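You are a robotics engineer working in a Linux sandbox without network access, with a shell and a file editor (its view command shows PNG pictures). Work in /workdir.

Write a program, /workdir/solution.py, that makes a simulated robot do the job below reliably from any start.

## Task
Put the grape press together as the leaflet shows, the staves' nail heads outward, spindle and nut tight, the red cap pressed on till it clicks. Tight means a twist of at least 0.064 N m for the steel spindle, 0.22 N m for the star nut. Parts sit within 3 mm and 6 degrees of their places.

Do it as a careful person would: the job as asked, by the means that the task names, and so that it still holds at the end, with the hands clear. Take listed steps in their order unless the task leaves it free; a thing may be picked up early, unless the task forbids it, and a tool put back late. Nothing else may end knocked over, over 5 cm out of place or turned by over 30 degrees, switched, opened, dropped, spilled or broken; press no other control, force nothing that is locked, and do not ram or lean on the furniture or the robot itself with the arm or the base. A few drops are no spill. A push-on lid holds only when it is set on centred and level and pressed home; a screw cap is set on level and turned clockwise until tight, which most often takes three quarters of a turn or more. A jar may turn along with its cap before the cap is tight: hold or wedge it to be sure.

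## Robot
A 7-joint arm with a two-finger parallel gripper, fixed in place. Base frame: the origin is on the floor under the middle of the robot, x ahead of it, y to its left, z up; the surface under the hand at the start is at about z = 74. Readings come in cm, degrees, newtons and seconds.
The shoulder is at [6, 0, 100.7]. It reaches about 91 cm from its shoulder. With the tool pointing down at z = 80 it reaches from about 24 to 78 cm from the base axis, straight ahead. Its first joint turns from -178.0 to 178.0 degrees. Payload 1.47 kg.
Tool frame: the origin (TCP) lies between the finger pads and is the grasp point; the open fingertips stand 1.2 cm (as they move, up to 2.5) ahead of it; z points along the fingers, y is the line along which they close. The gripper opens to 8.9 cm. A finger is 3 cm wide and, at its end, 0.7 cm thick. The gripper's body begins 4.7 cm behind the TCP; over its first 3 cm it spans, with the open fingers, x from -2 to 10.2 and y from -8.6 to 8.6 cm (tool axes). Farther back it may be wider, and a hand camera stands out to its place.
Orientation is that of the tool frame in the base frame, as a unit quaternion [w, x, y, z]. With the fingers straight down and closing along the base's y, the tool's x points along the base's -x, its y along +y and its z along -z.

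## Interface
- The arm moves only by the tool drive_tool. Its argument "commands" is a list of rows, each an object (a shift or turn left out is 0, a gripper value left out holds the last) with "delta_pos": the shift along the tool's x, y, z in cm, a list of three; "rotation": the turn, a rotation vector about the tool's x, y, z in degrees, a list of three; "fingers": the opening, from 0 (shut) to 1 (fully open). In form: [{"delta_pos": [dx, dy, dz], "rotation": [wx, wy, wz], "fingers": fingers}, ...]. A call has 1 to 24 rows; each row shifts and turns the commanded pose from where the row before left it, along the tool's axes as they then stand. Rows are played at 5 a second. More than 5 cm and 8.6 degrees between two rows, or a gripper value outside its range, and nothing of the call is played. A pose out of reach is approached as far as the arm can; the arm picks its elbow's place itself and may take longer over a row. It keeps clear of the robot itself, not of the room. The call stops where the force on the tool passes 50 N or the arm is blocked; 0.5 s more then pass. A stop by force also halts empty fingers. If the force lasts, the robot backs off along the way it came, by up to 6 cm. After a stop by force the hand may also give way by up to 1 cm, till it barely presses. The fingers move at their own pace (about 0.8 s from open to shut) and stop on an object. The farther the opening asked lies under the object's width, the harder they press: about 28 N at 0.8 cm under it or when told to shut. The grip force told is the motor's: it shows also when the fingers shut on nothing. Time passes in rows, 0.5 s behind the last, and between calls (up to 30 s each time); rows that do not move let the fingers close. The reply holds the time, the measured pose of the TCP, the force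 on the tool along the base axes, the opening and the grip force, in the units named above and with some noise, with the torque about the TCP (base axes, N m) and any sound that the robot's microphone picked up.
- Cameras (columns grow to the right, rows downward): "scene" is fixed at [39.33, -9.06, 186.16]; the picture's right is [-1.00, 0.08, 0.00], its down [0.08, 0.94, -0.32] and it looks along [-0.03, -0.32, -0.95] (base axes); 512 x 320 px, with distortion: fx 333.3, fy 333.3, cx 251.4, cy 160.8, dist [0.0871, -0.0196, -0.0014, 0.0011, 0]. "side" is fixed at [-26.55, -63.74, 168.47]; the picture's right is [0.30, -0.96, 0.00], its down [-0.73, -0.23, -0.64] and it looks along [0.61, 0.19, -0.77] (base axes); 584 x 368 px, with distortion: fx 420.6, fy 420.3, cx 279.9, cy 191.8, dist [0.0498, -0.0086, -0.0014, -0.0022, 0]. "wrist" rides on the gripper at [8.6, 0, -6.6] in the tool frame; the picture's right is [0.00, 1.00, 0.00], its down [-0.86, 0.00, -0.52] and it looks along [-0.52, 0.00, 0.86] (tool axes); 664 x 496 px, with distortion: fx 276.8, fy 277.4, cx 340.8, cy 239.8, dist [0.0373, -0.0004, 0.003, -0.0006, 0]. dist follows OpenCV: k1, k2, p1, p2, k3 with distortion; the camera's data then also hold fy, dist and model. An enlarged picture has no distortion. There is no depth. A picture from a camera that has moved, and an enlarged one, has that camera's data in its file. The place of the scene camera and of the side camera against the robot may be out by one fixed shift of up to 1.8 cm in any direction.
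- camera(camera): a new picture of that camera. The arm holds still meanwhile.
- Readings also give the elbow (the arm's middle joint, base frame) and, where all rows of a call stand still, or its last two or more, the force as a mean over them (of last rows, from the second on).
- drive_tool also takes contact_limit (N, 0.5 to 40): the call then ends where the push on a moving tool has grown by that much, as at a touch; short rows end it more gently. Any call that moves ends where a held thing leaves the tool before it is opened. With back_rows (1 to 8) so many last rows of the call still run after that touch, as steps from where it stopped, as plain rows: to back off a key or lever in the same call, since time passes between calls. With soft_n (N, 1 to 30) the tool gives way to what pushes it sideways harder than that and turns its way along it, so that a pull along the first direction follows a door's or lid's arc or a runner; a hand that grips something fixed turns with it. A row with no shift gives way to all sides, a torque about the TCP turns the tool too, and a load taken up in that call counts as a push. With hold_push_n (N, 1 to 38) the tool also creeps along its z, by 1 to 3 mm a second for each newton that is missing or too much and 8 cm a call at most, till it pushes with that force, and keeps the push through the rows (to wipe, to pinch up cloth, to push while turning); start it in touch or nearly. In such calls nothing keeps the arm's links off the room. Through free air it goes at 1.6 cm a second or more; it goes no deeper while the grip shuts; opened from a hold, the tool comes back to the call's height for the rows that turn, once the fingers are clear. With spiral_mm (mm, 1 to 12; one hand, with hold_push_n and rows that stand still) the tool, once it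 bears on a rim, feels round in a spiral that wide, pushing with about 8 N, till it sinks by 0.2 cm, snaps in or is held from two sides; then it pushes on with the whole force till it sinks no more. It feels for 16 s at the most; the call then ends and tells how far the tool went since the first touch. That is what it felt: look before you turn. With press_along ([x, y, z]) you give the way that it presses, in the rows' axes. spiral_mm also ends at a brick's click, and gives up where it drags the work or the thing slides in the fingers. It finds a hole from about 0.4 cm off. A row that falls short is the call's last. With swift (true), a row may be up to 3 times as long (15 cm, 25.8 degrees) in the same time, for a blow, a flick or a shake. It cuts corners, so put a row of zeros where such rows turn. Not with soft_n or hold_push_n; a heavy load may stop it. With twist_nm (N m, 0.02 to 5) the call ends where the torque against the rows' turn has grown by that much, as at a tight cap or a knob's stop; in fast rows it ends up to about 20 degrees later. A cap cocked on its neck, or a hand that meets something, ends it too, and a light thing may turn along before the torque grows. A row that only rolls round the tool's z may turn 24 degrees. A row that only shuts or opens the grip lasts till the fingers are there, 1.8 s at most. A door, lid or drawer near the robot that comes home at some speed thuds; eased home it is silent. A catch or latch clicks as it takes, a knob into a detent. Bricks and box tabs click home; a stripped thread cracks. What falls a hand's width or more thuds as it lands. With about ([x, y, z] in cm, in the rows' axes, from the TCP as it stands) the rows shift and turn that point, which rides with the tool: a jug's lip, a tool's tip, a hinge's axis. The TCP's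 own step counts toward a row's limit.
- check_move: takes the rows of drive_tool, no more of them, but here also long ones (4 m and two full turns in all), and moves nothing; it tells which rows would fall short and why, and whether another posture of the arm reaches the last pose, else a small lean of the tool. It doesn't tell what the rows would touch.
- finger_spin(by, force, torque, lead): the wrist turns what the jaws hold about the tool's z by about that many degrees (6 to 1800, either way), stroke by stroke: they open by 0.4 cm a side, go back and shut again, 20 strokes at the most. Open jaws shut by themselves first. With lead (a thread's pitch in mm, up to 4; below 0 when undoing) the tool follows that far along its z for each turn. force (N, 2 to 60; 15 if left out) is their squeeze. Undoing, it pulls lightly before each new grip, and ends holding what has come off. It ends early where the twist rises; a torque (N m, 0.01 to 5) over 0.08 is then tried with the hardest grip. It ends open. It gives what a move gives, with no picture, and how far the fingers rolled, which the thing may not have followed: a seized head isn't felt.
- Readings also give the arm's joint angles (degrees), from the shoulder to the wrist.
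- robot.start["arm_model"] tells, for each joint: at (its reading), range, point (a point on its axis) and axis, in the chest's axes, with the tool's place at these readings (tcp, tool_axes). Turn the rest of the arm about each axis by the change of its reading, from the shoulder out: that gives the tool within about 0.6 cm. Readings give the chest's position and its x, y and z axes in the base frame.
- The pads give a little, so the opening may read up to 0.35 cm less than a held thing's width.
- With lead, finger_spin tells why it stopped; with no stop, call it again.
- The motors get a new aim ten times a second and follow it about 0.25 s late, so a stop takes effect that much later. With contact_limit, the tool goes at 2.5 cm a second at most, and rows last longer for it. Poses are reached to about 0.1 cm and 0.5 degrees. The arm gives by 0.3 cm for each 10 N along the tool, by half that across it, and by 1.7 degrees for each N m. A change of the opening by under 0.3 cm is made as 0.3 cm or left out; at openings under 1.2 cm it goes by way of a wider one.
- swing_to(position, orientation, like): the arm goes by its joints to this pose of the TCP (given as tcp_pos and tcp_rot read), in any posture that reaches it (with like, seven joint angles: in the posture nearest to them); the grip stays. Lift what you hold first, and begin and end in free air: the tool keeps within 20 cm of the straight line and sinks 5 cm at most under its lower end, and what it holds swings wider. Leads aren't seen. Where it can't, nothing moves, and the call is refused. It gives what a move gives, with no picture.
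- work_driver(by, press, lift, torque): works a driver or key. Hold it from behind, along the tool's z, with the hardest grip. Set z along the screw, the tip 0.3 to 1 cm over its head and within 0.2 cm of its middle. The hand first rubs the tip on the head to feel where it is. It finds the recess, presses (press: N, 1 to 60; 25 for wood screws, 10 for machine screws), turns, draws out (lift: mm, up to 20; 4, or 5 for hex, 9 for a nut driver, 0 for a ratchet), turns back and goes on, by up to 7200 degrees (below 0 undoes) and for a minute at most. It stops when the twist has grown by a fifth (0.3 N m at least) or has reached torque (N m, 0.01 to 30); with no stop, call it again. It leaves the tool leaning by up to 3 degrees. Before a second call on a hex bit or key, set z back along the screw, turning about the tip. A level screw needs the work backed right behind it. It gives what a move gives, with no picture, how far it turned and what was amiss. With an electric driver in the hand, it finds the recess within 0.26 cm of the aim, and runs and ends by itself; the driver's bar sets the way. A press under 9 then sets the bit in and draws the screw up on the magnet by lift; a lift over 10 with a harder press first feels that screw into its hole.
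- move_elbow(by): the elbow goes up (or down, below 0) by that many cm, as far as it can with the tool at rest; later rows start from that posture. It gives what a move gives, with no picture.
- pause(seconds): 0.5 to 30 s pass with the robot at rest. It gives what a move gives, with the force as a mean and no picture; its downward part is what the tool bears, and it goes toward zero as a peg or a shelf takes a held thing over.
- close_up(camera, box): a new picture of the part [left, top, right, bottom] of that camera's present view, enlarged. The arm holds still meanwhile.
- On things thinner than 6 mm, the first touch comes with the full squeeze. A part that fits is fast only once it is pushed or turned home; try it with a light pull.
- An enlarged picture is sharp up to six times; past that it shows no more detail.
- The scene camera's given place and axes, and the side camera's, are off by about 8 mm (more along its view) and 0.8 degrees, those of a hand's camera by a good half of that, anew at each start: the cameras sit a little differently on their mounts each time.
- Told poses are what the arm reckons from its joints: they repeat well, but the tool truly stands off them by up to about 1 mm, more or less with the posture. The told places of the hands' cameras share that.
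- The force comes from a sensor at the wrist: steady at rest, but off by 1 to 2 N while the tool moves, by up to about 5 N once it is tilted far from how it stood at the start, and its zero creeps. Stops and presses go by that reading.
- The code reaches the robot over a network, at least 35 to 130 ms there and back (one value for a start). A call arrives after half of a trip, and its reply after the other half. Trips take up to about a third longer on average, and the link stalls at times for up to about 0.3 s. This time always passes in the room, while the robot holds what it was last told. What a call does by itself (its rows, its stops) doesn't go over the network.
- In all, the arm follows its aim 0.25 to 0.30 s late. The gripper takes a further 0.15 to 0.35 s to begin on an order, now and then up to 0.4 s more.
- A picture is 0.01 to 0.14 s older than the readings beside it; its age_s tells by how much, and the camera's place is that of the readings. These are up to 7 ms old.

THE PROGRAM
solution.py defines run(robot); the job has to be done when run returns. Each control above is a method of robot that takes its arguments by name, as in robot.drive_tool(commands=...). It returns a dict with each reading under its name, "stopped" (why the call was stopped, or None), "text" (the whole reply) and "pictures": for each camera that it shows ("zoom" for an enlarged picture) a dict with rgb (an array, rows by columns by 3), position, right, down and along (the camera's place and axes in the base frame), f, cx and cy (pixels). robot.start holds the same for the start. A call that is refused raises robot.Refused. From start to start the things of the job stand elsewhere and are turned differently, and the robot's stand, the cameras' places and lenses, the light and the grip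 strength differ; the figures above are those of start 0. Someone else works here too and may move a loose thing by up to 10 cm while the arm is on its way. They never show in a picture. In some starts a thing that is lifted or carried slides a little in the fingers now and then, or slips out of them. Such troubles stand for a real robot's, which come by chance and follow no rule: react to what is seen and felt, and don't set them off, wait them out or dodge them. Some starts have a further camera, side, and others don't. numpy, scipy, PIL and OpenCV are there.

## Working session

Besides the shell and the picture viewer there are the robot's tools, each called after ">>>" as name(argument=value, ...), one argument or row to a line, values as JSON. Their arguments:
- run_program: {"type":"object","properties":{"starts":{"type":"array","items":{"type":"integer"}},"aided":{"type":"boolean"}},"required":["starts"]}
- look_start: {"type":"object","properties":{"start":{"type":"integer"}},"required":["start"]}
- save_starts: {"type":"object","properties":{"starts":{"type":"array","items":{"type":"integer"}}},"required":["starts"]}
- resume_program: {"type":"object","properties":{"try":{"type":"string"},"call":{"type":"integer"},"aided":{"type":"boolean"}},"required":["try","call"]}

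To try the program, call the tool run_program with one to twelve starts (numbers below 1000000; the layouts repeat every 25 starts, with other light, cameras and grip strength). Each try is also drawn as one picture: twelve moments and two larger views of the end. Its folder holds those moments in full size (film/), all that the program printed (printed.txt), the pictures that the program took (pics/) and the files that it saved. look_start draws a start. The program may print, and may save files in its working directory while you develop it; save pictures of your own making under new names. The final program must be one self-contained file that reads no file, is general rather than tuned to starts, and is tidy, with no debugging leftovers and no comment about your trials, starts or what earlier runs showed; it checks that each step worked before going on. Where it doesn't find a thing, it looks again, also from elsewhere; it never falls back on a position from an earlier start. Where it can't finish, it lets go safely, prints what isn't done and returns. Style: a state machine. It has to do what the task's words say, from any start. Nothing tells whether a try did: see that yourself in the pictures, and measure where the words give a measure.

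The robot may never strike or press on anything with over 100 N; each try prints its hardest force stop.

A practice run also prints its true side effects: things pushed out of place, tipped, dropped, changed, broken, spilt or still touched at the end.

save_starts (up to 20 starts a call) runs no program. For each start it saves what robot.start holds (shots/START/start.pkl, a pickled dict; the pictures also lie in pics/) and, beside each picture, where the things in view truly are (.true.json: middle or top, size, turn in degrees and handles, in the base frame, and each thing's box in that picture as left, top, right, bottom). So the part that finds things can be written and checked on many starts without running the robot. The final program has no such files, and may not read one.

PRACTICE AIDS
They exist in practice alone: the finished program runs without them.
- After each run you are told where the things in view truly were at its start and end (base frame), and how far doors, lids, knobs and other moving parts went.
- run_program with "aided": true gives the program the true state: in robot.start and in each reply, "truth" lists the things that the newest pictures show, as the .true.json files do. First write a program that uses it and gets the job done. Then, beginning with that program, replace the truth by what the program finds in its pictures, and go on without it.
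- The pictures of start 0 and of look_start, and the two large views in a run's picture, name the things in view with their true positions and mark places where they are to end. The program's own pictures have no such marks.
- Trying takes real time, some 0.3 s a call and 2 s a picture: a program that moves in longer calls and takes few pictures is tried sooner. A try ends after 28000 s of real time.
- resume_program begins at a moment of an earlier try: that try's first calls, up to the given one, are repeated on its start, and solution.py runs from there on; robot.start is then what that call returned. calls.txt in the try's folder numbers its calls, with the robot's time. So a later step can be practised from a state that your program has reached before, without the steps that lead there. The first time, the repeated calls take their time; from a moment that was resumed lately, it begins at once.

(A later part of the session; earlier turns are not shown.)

>>> run_program(
  starts=[347,348,349,350,351,352,353,354,355,356,357,358],
)

```text
start 347: the program ran to its end; ended at 1060 s after 613 calls; force stops 0; side effects: none; picture: runs/058_start347/film.png
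truly, at the start (base frame, cm): press pan middle [70.0, 1.6, 78.3], turned 89.0 degrees; oak stave middle [50.3, 27.5, 79.2], turned -89.0 degrees; oak stave middle [55.3, 27.6, 79.2], turned -89.0 degrees; oak stave middle [60.3, 27.7, 79.2], turned -89.0 degrees; oak stave middle [65.3, 27.7, 79.2], turned -89.0 degrees; oak stave middle [70.3, 27.8, 79.2], turned -89.0 degrees; oak stave middle [50.4, 22.5, 79.2], turned -89.0 degrees; oak stave middle [55.4, 22.6, 79.2], turned -89.0 degrees; oak stave middle [60.4, 22.7, 79.2], turned -89.0 degrees; oak stave middle [65.4, 22.7, 79.2], turned -89.0 degrees; oak stave middle [70.4, 22.8, 79.2], turned -89.0 degrees; drain grid middle [72.4, -27.2, 75.7], turned -113.0 degrees; iron hoop middle [47.6, 6.8, 74.7], turned -81.0 degrees; pressing board middle [59.2, -29.0, 78.0], turned 94.0 degrees; pressing board middle [70.6, -46.8, 78.0], turned -24.0 degrees; thrust plate middle [43.9, -16.2, 74.5], turned -8.0 degrees
truly, at the end (base frame, cm): press pan middle [67.7, 1.6, 78.3], turned 89.0 degrees; oak stave middle [72.2, -6.8, 85.4], turned 53.0 degrees; oak stave middle [69.3, -8.8, 85.4], turned 17.0 degrees; oak stave middle [65.7, -8.7, 85.4], turned -19.0 degrees; oak stave middle [62.9, -6.6, 85.4], turned -55.0 degrees; oak stave middle [61.8, -3.2, 85.4], turned -91.0 degrees; oak stave middle [73.4, -3.4, 85.4], turned 88.0 degrees; oak stave middle [72.4, 0.0, 85.4], turned 125.0 degrees; oak stave middle [69.5, 2.2, 85.4], turned 161.0 degrees; oak stave middle [65.9, 2.2, 85.4], turned -163.0 degrees; oak stave middle [63.0, 0.3, 85.4], turned -127.0 degrees; drain grid middle [67.7, -3.2, 82.7], turned -84.0 degrees; iron hoop middle [67.7, -3.3, 88.9], turned 88.0 degrees; pressing board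 middle [70.4, -3.3, 86.6], turned -91.0 degrees; pressing board middle [64.9, -3.2, 86.6], turned 89.0 degrees; thrust plate middle [67.7, -3.3, 91.1], turned 21.0 degrees
The press is put together.

start 348: the program ran to its end; ended at 964 s after 575 calls; force stops 0; side effects: none; picture: runs/058_start348/film.png
truly, at the start (base frame, cm): press pan middle [43.7, 46.2, 78.3], turned -53.0 degrees; oak stave middle [9.5, 53.2, 79.2], turned -46.0 degrees; oak stave middle [13.1, 56.7, 79.2], turned -46.0 degrees; oak stave middle [16.7, 60.1, 79.2], turned -46.0 degrees; oak stave middle [20.3, 63.6, 79.2], turned -46.0 degrees; oak stave middle [23.9, 67.1, 79.2], turned -46.0 degrees; oak stave middle [13.0, 49.6, 79.2], turned -46.0 degrees; oak stave middle [16.6, 53.1, 79.2], turned -46.0 degrees; oak stave middle [20.2, 56.5, 79.2], turned -46.0 degrees; oak stave middle [23.8, 60.0, 79.2], turned -46.0 degrees; oak stave middle [27.4, 63.4, 79.2], turned -46.0 degrees; drain grid middle [61.1, 30.5, 75.7], turned -55.0 degrees; iron hoop middle [24.2, 35.6, 74.7], turned -41.0 degrees; pressing board middle [51.8, 20.0, 78.0], turned -79.0 degrees; pressing board middle [73.9, 23.3, 78.0], turned 27.0 degrees; thrust plate middle [38.9, 27.4, 74.5], turned 132.0 degrees
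truly, at the end (base frame, cm): press pan middle [43.7, 46.2, 78.3], turned -53.0 degrees; oak stave middle [45.3, 53.6, 85.4], turned 126.0 degrees; oak stave middle [46.5, 50.2, 85.4], turned 91.0 degrees; oak stave middle [45.5, 46.8, 85.4], turned 56.0 degrees; oak stave middle [42.6, 44.6, 85.4], turned 20.0 degrees; oak stave middle [39.1, 44.5, 85.4], turned -17.0 degrees; oak stave middle [42.4, 55.6, 85.4], turned 163.0 degrees; oak stave middle [38.8, 55.6, 85.4], turned -161.0 degrees; oak stave middle [36.0, 53.4, 85.4], turned -125.0 degrees; oak stave middle [34.9, 50.0, 85.4], turned -89.0 degrees; oak stave middle [36.1, 46.6, 85.4], turned -52.0 degrees; drain grid middle [40.7, 50.1, 82.7], turned -23.0 degrees; iron hoop middle [40.6, 50.1, 88.9], turned -53.0 degrees; pressing board middle [42.9, 51.7, 86.6], turned -52.0 degrees; pressing board middle [38.5, 48.4, 86.6], turned 127.0 degrees; thrust plate middle [40.8, 50.1, 91.1], turned 140.0 degrees
The press is put together.

start 349: the program ran to its end; ended at 1243 s after 703 calls; force stops 0; side effects: none; picture: runs/058_start349/film.png
truly, at the start (base frame, cm): press pan middle [56.3, 33.3, 78.3], turned -50.0 degrees; oak stave middle [30.8, 50.7, 79.2], turned -29.0 degrees; oak stave middle [33.2, 55.1, 79.2], turned -29.0 degrees; oak stave middle [35.6, 59.5, 79.2], turned -29.0 degrees; oak stave middle [38.0, 63.9, 79.2], turned -29.0 degrees; oak stave middle [40.4, 68.3, 79.2], turned -29.0 degrees; oak stave middle [35.2, 48.3, 79.2], turned -29.0 degrees; oak stave middle [37.6, 52.7, 79.2], turned -29.0 degrees; oak stave middle [40.0, 57.1, 79.2], turned -29.0 degrees; oak stave middle [42.4, 61.5, 79.2], turned -29.0 degrees; oak stave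 middle [44.8, 65.9, 79.2], turned -29.0 degrees; drain grid middle [85.5, 15.3, 75.7], turned -6.0 degrees; iron hoop middle [35.8, 25.3, 74.7], turned -41.0 degrees; pressing board middle [69.8, 12.0, 78.0], turned -42.0 degrees; pressing board middle [82.3, -1.2, 78.0], turned 157.0 degrees; thrust plate middle [48.1, 15.5, 74.5], turned 72.0 degrees
truly, at the end (base frame, cm): press pan middle [56.3, 33.3, 78.3], turned -50.0 degrees; oak stave middle [58.9, 37.5, 85.4], turned 94.0 degrees; oak stave middle [54.5, 42.7, 85.4], turned 167.0 degrees; oak stave middle [50.9, 42.4, 85.4], turned -157.0 degrees; oak stave middle [48.1, 40.1, 85.4], turned -122.0 degrees; oak stave middle [47.3, 36.6, 85.4], turned -86.0 degrees; oak stave middle [57.5, 40.8, 85.4], turned 130.0 degrees; oak stave middle [58.0, 34.0, 85.4], turned 58.0 degrees; oak stave middle [55.3, 31.7, 85.4], turned 22.0 degrees; oak stave middle [51.7, 31.4, 85.4], turned -14.0 degrees; oak stave middle [48.7, 33.2, 85.4], turned -50.0 degrees; drain grid middle [53.2, 37.0, 82.7], turned 25.0 degrees; iron hoop middle [53.1, 37.0, 88.9], turned -49.0 degrees; pressing board middle [55.2, 38.8, 86.6], turned -50.0 degrees; pressing board middle [51.1, 35.2, 86.6], turned 131.0 degrees; thrust plate middle [53.2, 37.0, 91.1], turned 83.0 degrees
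Trouble in 'carry': it slipped out of the fingers
The press is put together.

start 350: the program ran to its end; ended at 1321 s after 710 calls; force stops 0; side effects: none; picture: runs/058_start350/film.png
truly, at the start (base frame, cm): press pan middle [51.2, -43.7, 78.3], turned -134.0 degrees; oak stave middle [60.5, -13.8, 79.2], turned -135.0 degrees; oak stave middle [64.0, -17.3, 79.2], turned -135.0 degrees; oak stave middle [67.5, -20.9, 79.2], turned -135.0 degrees; oak stave middle [71.1, -24.4, 79.2], turned -135.0 degrees; oak stave middle [74.6, -27.9, 79.2], turned -135.0 degrees; oak stave middle [56.9, -17.3, 79.2], turned -135.0 degrees; oak stave middle [60.5, -20.9, 79.2], turned -135.0 degrees; oak stave middle [64.0, -24.4, 79.2], turned -135.0 degrees; oak stave middle [67.5, -27.9, 79.2], turned -135.0 degrees; oak stave middle [71.1, -31.5, 79.2], turned -135.0 degrees; drain grid middle [33.7, -68.9, 75.7], turned 89.0 degrees; iron hoop middle [42.9, -25.2, 74.7], turned -131.0 degrees; pressing board middle [27.0, -56.5, 78.0], turned -133.0 degrees; pressing board middle [22.4, -81.0, 78.0], turned -168.0 degrees; thrust plate middle [29.1, -39.1, 74.5], turned -119.0 degrees
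truly, at the end (base frame, cm): press pan middle [51.2, -43.7, 78.3], turned -134.0 degrees; oak stave middle [60.4, -41.0, 85.4], turned 82.0 degrees; oak stave middle [59.8, -37.4, 85.4], turned 118.0 degrees; oak stave middle [57.1, -35.0, 85.4], turned 155.0 degrees; oak stave middle [53.6, -34.5, 85.4], turned -169.0 degrees; oak stave middle [50.4, -36.2, 85.4], turned -134.0 degrees; oak stave middle [58.8, -44.2, 85.4], turned 46.0 degrees; oak stave middle [55.7, -45.9, 85.4], turned 10.0 degrees; oak stave middle [52.1, -45.4, 85.4], turned -26.0 degrees; oak stave middle [49.5, -43.0, 85.4], turned -61.0 degrees; oak stave middle [48.9, -39.4, 85.4], turned -98.0 degrees; drain grid middle [54.6, -40.1, 82.7], turned 101.0 degrees; iron hoop middle [54.7, -40.2, 88.9], turned -133.0 degrees; pressing board middle [56.7, -41.9, 86.6], turned -134.0 degrees; pressing board middle [52.7, -38.3, 86.6], turned 47.0 degrees; thrust plate middle [54.6, -40.2, 91.1], turned -113.0 degrees
Trouble in 'carry': it slipped out of the fingers
The press is put together.

start 351: the program ran to its end; ended at 1465 s after 776 calls; force stops 0; side effects: none; picture: runs/058_start351/film.png
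truly, at the start (base frame, cm): press pan middle [58.0, 45.8, 78.3], turned -50.0 degrees; oak stave middle [20.7, 54.4, 79.2], turned -27.0 degrees; oak stave middle [23.0, 58.8, 79.2], turned -27.0 degrees; oak stave middle [25.3, 63.2, 79.2], turned -27.0 degrees; oak stave middle [27.6, 67.7, 79.2], turned -27.0 degrees; oak stave middle [29.9, 72.1, 79.2], turned -27.0 degrees; oak stave middle [25.1, 52.1, 79.2], turned -27.0 degrees; oak stave middle [27.4, 56.5, 79.2], turned -27.0 degrees; oak stave middle [29.7, 60.9, 79.2], turned -27.0 degrees; oak stave middle [32.0, 65.4, 79.2], turned -27.0 degrees; oak stave middle [34.3, 69.8, 79.2], turned -27.0 degrees; drain grid middle [81.8, 34.7, 75.7], turned -44.0 degrees; iron hoop middle [35.6, 39.4, 74.7], turned -48.0 degrees; pressing board middle [69.9, 19.9, 78.0], turned -34.0 degrees; pressing board middle [88.3, 19.7, 78.0], turned 31.0 degrees; thrust plate middle [49.7, 31.0, 74.5], turned -53.0 degrees
truly, at the end (base frame, cm): press pan middle [51.9, 41.0, 78.3], turned -49.0 degrees; oak stave middle [49.9, 50.3, 85.4], turned 167.0 degrees; oak stave middle [46.4, 50.0, 85.4], turned -157.0 degrees; oak stave middle [43.7, 47.6, 85.4], turned -121.0 degrees; oak stave middle [42.9, 44.1, 85.4], turned -85.0 degrees; oak stave middle [44.3, 40.9, 85.4], turned -49.0 degrees; oak stave middle [53.0, 48.5, 85.4], turned 131.0 degrees; oak stave middle [54.4, 45.2, 85.4], turned 95.0 degrees; oak stave middle [53.7, 41.7, 85.4], turned 60.0 degrees; oak stave middle [50.9, 39.4, 85.4], turned 23.0 degrees; oak stave middle [47.4, 39.1, 85.4], turned -12.0 degrees; drain grid middle [48.6, 44.7, 82.7], turned -32.0 degrees; iron hoop middle [48.7, 44.7, 88.9], turned -48.0 degrees; pressing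 board middle [50.7, 46.5, 86.6], turned -49.0 degrees; pressing board middle [46.6, 42.9, 86.6], turned 131.0 degrees; thrust plate middle [48.7, 44.7, 91.1], turned -40.0 degrees
The press is put together.

start 352: the program ran to its end; ended at 1133 s after 629 calls; force stops 0; side effects: none; picture: runs/058_start352/film.png
truly, at the start (base frame, cm): press pan middle [68.0, 2.5, 78.3], turned -95.0 degrees; oak stave middle [47.5, 29.2, 79.2], turned -80.0 degrees; oak stave middle [52.4, 30.0, 79.2], turned -80.0 degrees; oak stave middle [57.4, 30.9, 79.2], turned -80.0 degrees; oak stave middle [62.3, 31.7, 79.2], turned -80.0 degrees; oak stave middle [67.2, 32.6, 79.2], turned -80.0 degrees; oak stave middle [48.3, 24.3, 79.2], turned -80.0 degrees; oak stave middle [53.3, 25.1, 79.2], turned -80.0 degrees; oak stave middle [58.2, 26.0, 79.2], turned -80.0 degrees; oak stave middle [63.1, 26.8, 79.2], turned -80.0 degrees; oak stave middle [68.1, 27.6, 79.2], turned -80.0 degrees; drain grid middle [72.2, -25.0, 75.7], turned -110.0 degrees; iron hoop middle [47.8, 4.9, 74.7], turned -87.0 degrees; pressing board middle [57.9, -21.1, 78.0], turned -89.0 degrees; pressing board middle [72.4, -41.7, 78.0], turned 128.0 degrees; thrust plate middle [50.4, -29.6, 74.5], turned 12.0 degrees
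truly, at the end (base frame, cm): press pan middle [68.0, 2.5, 78.3], turned -95.0 degrees; oak stave middle [73.4, 10.5, 85.4], turned 121.0 degrees; oak stave middle [70.7, 12.7, 85.4], turned 156.0 degrees; oak stave middle [67.2, 13.1, 85.4], turned -167.0 degrees; oak stave middle [64.1, 11.2, 85.4], turned -131.0 degrees; oak stave middle [62.7, 7.9, 85.4], turned -95.0 degrees; oak stave middle [74.3, 6.9, 85.4], turned 85.0 degrees; oak stave middle [72.8, 3.5, 85.4], turned 49.0 degrees; oak stave middle [69.7, 1.8, 85.4], turned 12.0 degrees; oak stave middle [66.2, 2.1, 85.4], turned -23.0 degrees; oak stave middle [63.4, 4.5, 85.4], turned -60.0 degrees; drain grid middle [68.4, 7.4, 82.7], turned -53.0 degrees; iron hoop middle [68.5, 7.4, 88.9], turned -95.0 degrees; pressing board middle [71.2, 7.2, 86.6], turned -95.0 degrees; pressing board middle [65.9, 7.7, 86.6], turned 84.0 degrees; thrust plate middle [68.4, 7.4, 91.1], turned 37.0 degrees
The press is put together.

start 353: the program ran to its end; ended at 1149 s after 638 calls; force stops 0; side effects: none; picture: runs/058_start353/film.png
truly, at the start (base frame, cm): press pan middle [49.7, 42.0, 78.3], turned -52.0 degrees; oak stave middle [19.3, 59.1, 79.2], turned -62.0 degrees; oak stave middle [23.7, 61.4, 79.2], turned -62.0 degrees; oak stave middle [28.1, 63.8, 79.2], turned -62.0 degrees; oak stave middle [32.5, 66.1, 79.2], turned -62.0 degrees; oak stave middle [36.9, 68.5, 79.2], turned -62.0 degrees; oak stave middle [21.6, 54.7, 79.2], turned -62.0 degrees; oak stave middle [26.0, 57.0, 79.2], turned -62.0 degrees; oak stave middle [30.4, 59.4, 79.2], turned -62.0 degrees; oak stave middle [34.9, 61.7, 79.2], turned -62.0 degrees; oak stave middle [39.3,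 64.1, 79.2], turned -62.0 degrees; drain grid middle [73.5, 26.4, 75.7], turned -58.0 degrees; iron hoop middle [31.2, 30.3, 74.7], turned -37.0 degrees; pressing board middle [68.1, -0.4, 78.0], turned -28.0 degrees; pressing board middle [82.1, 14.9, 78.0], turned -152.0 degrees; thrust plate middle [61.6, 21.3, 74.5], turned 129.0 degrees
truly, at the end (base frame, cm): press pan middle [49.7, 42.0, 78.3], turned -52.0 degrees; oak stave middle [52.4, 46.0, 85.4], turned 92.0 degrees; oak stave middle [44.7, 51.3, 85.4], turned -160.0 degrees; oak stave middle [41.9, 49.1, 85.4], turned -124.0 degrees; oak stave middle [40.9, 45.7, 85.4], turned -88.0 degrees; oak stave middle [42.1, 42.3, 85.4], turned -52.0 degrees; oak stave middle [51.3, 49.4, 85.4], turned 128.0 degrees; oak stave middle [48.3, 51.4, 85.4], turned 164.0 degrees; oak stave middle [51.5, 42.6, 85.4], turned 56.0 degrees; oak stave middle [48.7, 40.4, 85.4], turned 20.0 degrees; oak stave middle [45.1, 40.3, 85.4], turned -16.0 degrees; drain grid middle [46.6, 45.9, 82.7], turned -22.0 degrees; iron hoop middle [46.7, 45.8, 88.9], turned 128.0 degrees; pressing board middle [48.8, 47.6, 86.6], turned -52.0 degrees; pressing board middle [44.6, 44.2, 86.6], turned 128.0 degrees; thrust plate middle [46.7, 45.9, 91.1], turned 140.0 degrees
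Trouble in 'carry': it slipped out of the fingers
Trouble in 'grasp': the fingers missed the star nut
The press is put together.

start 354: the program ran to its end; ended at 1189 s after 669 calls; force stops 0; side effects: none; picture: runs/058_start354/film.png
truly, at the start (base frame, cm): press pan middle [57.5, 6.4, 78.3], turned -94.0 degrees; oak stave middle [47.0, 41.0, 79.2], turned -80.0 degrees; oak stave middle [51.9, 41.9, 79.2], turned -80.0 degrees; oak stave middle [56.8, 42.8, 79.2], turned -80.0 degrees; oak stave middle [61.7, 43.7, 79.2], turned -80.0 degrees; oak stave middle [66.7, 44.6, 79.2], turned -80.0 degrees; oak stave middle [47.9, 36.1, 79.2], turned -80.0 degrees; oak stave middle [52.8, 37.0, 79.2], turned -80.0 degrees; oak stave middle [57.7, 37.9, 79.2], turned -80.0 degrees; oak stave middle [62.6, 38.8, 79.2], turned -80.0 degrees; oak stave middle [67.6, 39.7, 79.2], turned -80.0 degrees; drain grid middle [67.6, -23.6, 75.7], turned -87.0 degrees; iron hoop middle [38.2, 17.5, 74.7], turned -86.0 degrees; pressing board middle [54.7, -19.2, 78.0], turned -157.0 degrees; pressing board middle [56.0, -32.8, 78.0], turned -123.0 degrees; thrust plate middle [39.7, -1.6, 74.5], turned -75.0 degrees
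truly, at the end (base frame, cm): press pan middle [57.5, 6.4, 78.3], turned -94.0 degrees; oak stave middle [62.8, 14.4, 85.4], turned 122.0 degrees; oak stave middle [60.0, 16.7, 85.4], turned 158.0 degrees; oak stave middle [56.5, 16.9, 85.4], turned -166.0 degrees; oak stave middle [53.4, 15.0, 85.4], turned -129.0 degrees; oak stave middle [52.1, 11.6, 85.4], turned -94.0 degrees; oak stave middle [63.7, 10.9, 85.4], turned 86.0 degrees; oak stave middle [62.3, 7.6, 85.4], turned 50.0 degrees; oak stave middle [59.2, 5.7, 85.4], turned 14.0 degrees; oak stave middle [55.7, 5.9, 85.4], turned -22.0 degrees; oak stave middle [53.0, 8.3, 85.4], turned -58.0 degrees; drain grid middle [57.9, 11.3, 82.7], turned -40.0 degrees; iron hoop middle [57.9, 11.3, 88.9], turned -94.0 degrees; pressing board middle [60.6, 11.1, 86.6], turned -94.0 degrees; pressing board middle [55.3, 11.5, 86.6], turned 86.0 degrees; thrust plate middle [57.9, 11.3, 91.1], turned -70.0 degrees
Trouble in 'carry': it slipped out of the fingers
The press is put together.

start 355: the program ran to its end; ended at 1448 s after 821 calls; force stops 0; side effects: none; picture: runs/058_start355/film.png
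truly, at the start (base frame, cm): press pan middle [46.4, 49.7, 78.3], turned -44.0 degrees; oak stave middle [18.6, 57.7, 79.2], turned -45.0 degrees; oak stave middle [22.2, 61.3, 79.2], turned -45.0 degrees; oak stave middle [25.7, 64.8, 79.2], turned -45.0 degrees; oak stave middle [29.2, 68.4, 79.2], turned -45.0 degrees; oak stave middle [32.8, 71.9, 79.2], turned -45.0 degrees; oak stave middle [22.2, 54.2, 79.2], turned -45.0 degrees; oak stave middle [25.7, 57.7, 79.2], turned -45.0 degrees; oak stave middle [29.2, 61.3, 79.2], turned -45.0 degrees; oak stave middle [32.8, 64.8, 79.2], turned -45.0 degrees; oak stave middle [36.3, 68.4, 79.2], turned -45.0 degrees; drain grid middle [68.2, 30.5, 75.7], turned -111.0 degrees; iron hoop middle [28.7, 39.4, 74.7], turned -37.0 degrees; pressing board middle [61.1, 22.0, 78.0], turned -41.0 degrees; pressing board middle [71.9, 7.7, 78.0], turned -132.0 degrees; thrust plate middle [46.0, 28.3, 74.5], turned -65.0 degrees
truly, at the end (base frame, cm): press pan middle [44.8, 47.4, 78.3], turned -45.0 degrees; oak stave middle [42.2, 56.5, 85.4], turned 171.0 degrees; oak stave middle [38.7, 56.0, 85.4], turned -153.0 degrees; oak stave middle [36.1, 53.4, 85.4], turned -117.0 degrees; oak stave middle [35.5, 49.9, 85.4], turned -81.0 degrees; oak stave middle [37.2, 46.7, 85.4], turned -45.0 degrees; oak stave middle [45.4, 54.9, 85.4], turned 135.0 degrees; oak stave middle [47.0, 51.7, 85.4], turned 99.0 degrees; oak stave middle [46.5, 48.2, 85.4], turned 63.0 degrees; oak stave middle [43.9, 45.6, 85.4], turned 27.0 degrees; oak stave middle [40.4, 45.1, 85.4], turned -9.0 degrees; drain grid middle [41.3, 50.9, 82.7], turned -56.0 degrees; iron hoop middle [41.3, 50.8, 88.9], turned -45.0 degrees; pressing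 board middle [39.3, 48.9, 86.6], turned 135.0 degrees; pressing board middle [43.3, 52.7, 86.6], turned -45.0 degrees; thrust plate middle [41.3, 50.8, 91.1], turned -48.0 degrees
Trouble in 'carry': it slipped out of the fingers
Trouble in 'grasp': it slipped out of the fingers
The press is put together.

start 356: the program ran to its end; ended at 1281 s after 715 calls; force stops 0; side effects: none; picture: runs/058_start356/film.png
truly, at the start (base frame, cm): press pan middle [62.1, 0.8, 78.3], turned -87.0 degrees; oak stave middle [44.6, 30.2, 79.2], turned -90.0 degrees; oak stave middle [49.6, 30.2, 79.2], turned -90.0 degrees; oak stave middle [54.6, 30.2, 79.2], turned -90.0 degrees; oak stave middle [59.6, 30.3, 79.2], turned -90.0 degrees; oak stave middle [64.6, 30.3, 79.2], turned -90.0 degrees; oak stave middle [44.7, 25.2, 79.2], turned -90.0 degrees; oak stave middle [49.7, 25.2, 79.2], turned -90.0 degrees; oak stave middle [54.7, 25.2, 79.2], turned -90.0 degrees; oak stave middle [59.7, 25.3, 79.2], turned -90.0 degrees; oak stave middle [64.7, 25.3, 79.2], turned -90.0 degrees; drain grid middle [62.5, -23.9, 75.7], turned 112.0 degrees; iron hoop middle [40.2, 8.0, 74.7], turned -80.0 degrees; pressing board middle [43.8, -26.1, 78.0], turned -177.0 degrees; pressing board middle [59.5, -39.4, 78.0], turned 84.0 degrees; thrust plate middle [44.5, -16.1, 74.5], turned -79.0 degrees
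truly, at the end (base frame, cm): press pan middle [62.1, 0.8, 78.3], turned -87.0 degrees; oak stave middle [66.3, 9.4, 85.4], turned 130.0 degrees; oak stave middle [63.3, 11.3, 85.4], turned 166.0 degrees; oak stave middle [59.7, 11.1, 85.4], turned -159.0 degrees; oak stave middle [57.0, 8.8, 85.4], turned -123.0 degrees; oak stave middle [56.0, 5.3, 85.4], turned -87.0 degrees; oak stave middle [67.6, 6.1, 85.4], turned 93.0 degrees; oak stave middle [66.7, 2.6, 85.4], turned 57.0 degrees; oak stave middle [63.9, 0.3, 85.4], turned 21.0 degrees; oak stave middle [60.3, 0.1, 85.4], turned -15.0 degrees; oak stave middle [57.3, 2.0, 85.4], turned -50.0 degrees; drain grid middle [61.8, 5.8, 82.7], turned 145.0 degrees; iron hoop middle [61.9, 5.6, 88.9], turned -86.0 degrees; pressing board middle [64.5, 5.8, 86.6], turned -87.0 degrees; pressing board middle [59.0, 5.5, 86.6], turned 94.0 degrees; thrust plate middle [61.8, 5.7, 91.1], turned 42.0 degrees
Trouble in 'carry': it slipped out of the fingers
Trouble in 'carry': it slipped out of the fingers
The press is put together.

start 357: the program ran to its end; ended at 1099 s after 645 calls; force stops 0; side effects: none; picture: runs/058_start357/film.png
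truly, at the start (base frame, cm): press pan middle [60.2, -6.5, 78.3], turned -97.0 degrees; oak stave middle [40.3, 24.1, 79.2], turned -86.0 degrees; oak stave middle [45.3, 24.5, 79.2], turned -86.0 degrees; oak stave middle [50.3, 24.9, 79.2], turned -86.0 degrees; oak stave middle [55.3, 25.3, 79.2], turned -86.0 degrees; oak stave middle [60.3, 25.6, 79.2], turned -86.0 degrees; oak stave middle [40.7, 19.1, 79.2], turned -86.0 degrees; oak stave middle [45.7, 19.5, 79.2], turned -86.0 degrees; oak stave middle [50.7, 19.9, 79.2], turned -86.0 degrees; oak stave middle [55.7, 20.3, 79.2], turned -86.0 degrees; oak stave middle [60.7, 20.6, 79.2], turned -86.0 degrees; drain grid middle [59.9, -44.5, 75.7], turned 65.0 degrees; iron hoop middle [35.1, -3.5, 74.7], turned 1.0 degrees; pressing board middle [30.1, -38.2, 78.0], turned 40.0 degrees; pressing board middle [68.7, -31.4, 78.0], turned 23.0 degrees; thrust plate middle [36.1, -16.5, 74.5], turned 2.0 degrees
truly, at the end (base frame, cm): press pan middle [60.2, -6.5, 78.3], turned -97.0 degrees; oak stave middle [65.9, 1.1, 85.4], turned 119.0 degrees; oak stave middle [63.2, 3.6, 85.4], turned 155.0 degrees; oak stave middle [59.7, 4.0, 85.4], turned -169.0 degrees; oak stave middle [56.5, 2.3, 85.4], turned -133.0 degrees; oak stave middle [55.0, -1.0, 85.4], turned -97.0 degrees; oak stave middle [66.6, -2.4, 85.4], turned 83.0 degrees; oak stave middle [65.0, -5.6, 85.4], turned 47.0 degrees; oak stave middle [61.9, -7.4, 85.4], turned 11.0 degrees; oak stave middle [58.4, -7.0, 85.4], turned -25.0 degrees; oak stave middle [55.7, -4.5, 85.4], turned -61.0 degrees; drain grid middle [60.8, -1.7, 82.7], turned 89.0 degrees; iron hoop middle [60.8, -1.6, 88.9], turned 83.0 degrees; pressing board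 middle [63.4, -2.0, 86.6], turned -97.0 degrees; pressing board middle [58.2, -1.3, 86.6], turned 83.0 degrees; thrust plate middle [60.9, -1.7, 91.1], turned 26.0 degrees
The press is put together.

start 358: the program ran to its end; ended at 1082 s after 624 calls; force stops 0; side effects: none; picture: runs/058_start358/film.png
truly, at the start (base frame, cm): press pan middle [68.6, 1.3, 78.3], turned -91.0 degrees; oak stave middle [47.1, 28.5, 79.2], turned -92.0 degrees; oak stave middle [52.1, 28.3, 79.2], turned -92.0 degrees; oak stave middle [57.1, 28.2, 79.2], turned -92.0 degrees; oak stave middle [62.1, 28.0, 79.2], turned -92.0 degrees; oak stave middle [67.1, 27.8, 79.2], turned -92.0 degrees; oak stave middle [46.9, 23.5, 79.2], turned -92.0 degrees; oak stave middle [51.9, 23.3, 79.2], turned -92.0 degrees; oak stave middle [56.9, 23.2, 79.2], turned -92.0 degrees; oak stave middle [61.9, 23.0, 79.2], turned -92.0 degrees; oak stave middle [66.9, 22.8, 79.2], turned -92.0 degrees; drain grid middle [74.6, -34.1, 75.7], turned -86.0 degrees; iron hoop middle [48.4, 8.0, 74.7], turned -83.0 degrees; pressing board middle [49.2, -28.8, 78.0], turned 13.0 degrees; pressing board middle [60.4, -43.4, 78.0], turned 91.0 degrees; thrust plate middle [53.1, -9.4, 74.5], turned -111.0 degrees
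truly, at the end (base frame, cm): press pan middle [68.7, 1.3, 78.3], turned -91.0 degrees; oak stave middle [73.6, 9.5, 85.4], turned 125.0 degrees; oak stave middle [70.7, 11.7, 85.4], turned 161.0 degrees; oak stave middle [67.1, 11.7, 85.4], turned -163.0 degrees; oak stave middle [64.2, 9.7, 85.4], turned -127.0 degrees; oak stave middle [63.0, 6.3, 85.4], turned -91.0 degrees; oak stave middle [74.6, 6.1, 85.4], turned 89.0 degrees; oak stave middle [73.4, 2.6, 85.4], turned 53.0 degrees; oak stave middle [70.4, 0.6, 85.4], turned 17.0 degrees; oak stave middle [66.8, 0.7, 85.4], turned -19.0 degrees; oak stave middle [64.0, 2.9, 85.4], turned -55.0 degrees; drain grid middle [68.8, 6.2, 82.7], turned -57.0 degrees; iron hoop middle [68.8, 6.2, 88.9], turned -91.0 degrees; pressing board middle [71.6, 6.2, 86.6], turned -92.0 degrees; pressing board middle [66.1, 6.2, 86.6], turned 89.0 degrees; thrust plate middle [68.8, 6.2, 91.1], turned -103.0 degrees
Trouble in 'carry': it slipped out of the fingers
Trouble in 'grasp': the fingers missed the cup
The press is put together.
```

```bash
cd /workdir && cat dev/endm.py && python dev/endm.py 058 && ls tmp/end*.png
```

```text
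import sys,glob,os,cv2,numpy as np
run=sys.argv[1]; ds=sorted(glob.glob(f'/workdir/runs/{run}_start*'))
for part in range(0,len(ds),6):
    rows=[]
    for d in ds[part:part+6]:
        fs=sorted(glob.glob(d+'/pics/*_wrist.png'),key=lambda f:int(os.path.basename(f).split('_')[0]))[-3:]
        ims=[cv2.imread(f)[0:340,130:530] for f in fs]
        for im in ims: cv2.putText(im,d[-3:],(5,22),0,.7,(0,255,255),2)
        rows.append(np.hstack(ims))
    while len(rows)<6: rows.append(np.zeros_like(rows[0]))
    m=np.hstack([np.vstack(rows[:3]),np.vstack(rows[3:])])
    cv2.imwrite(f'/workdir/tmp/end{part//6}.png',cv2.resize(m,None,fx=.8,fy=.8,interpolation=cv2.INTER_AREA))
tmp/end0.png
tmp/end1.png
```

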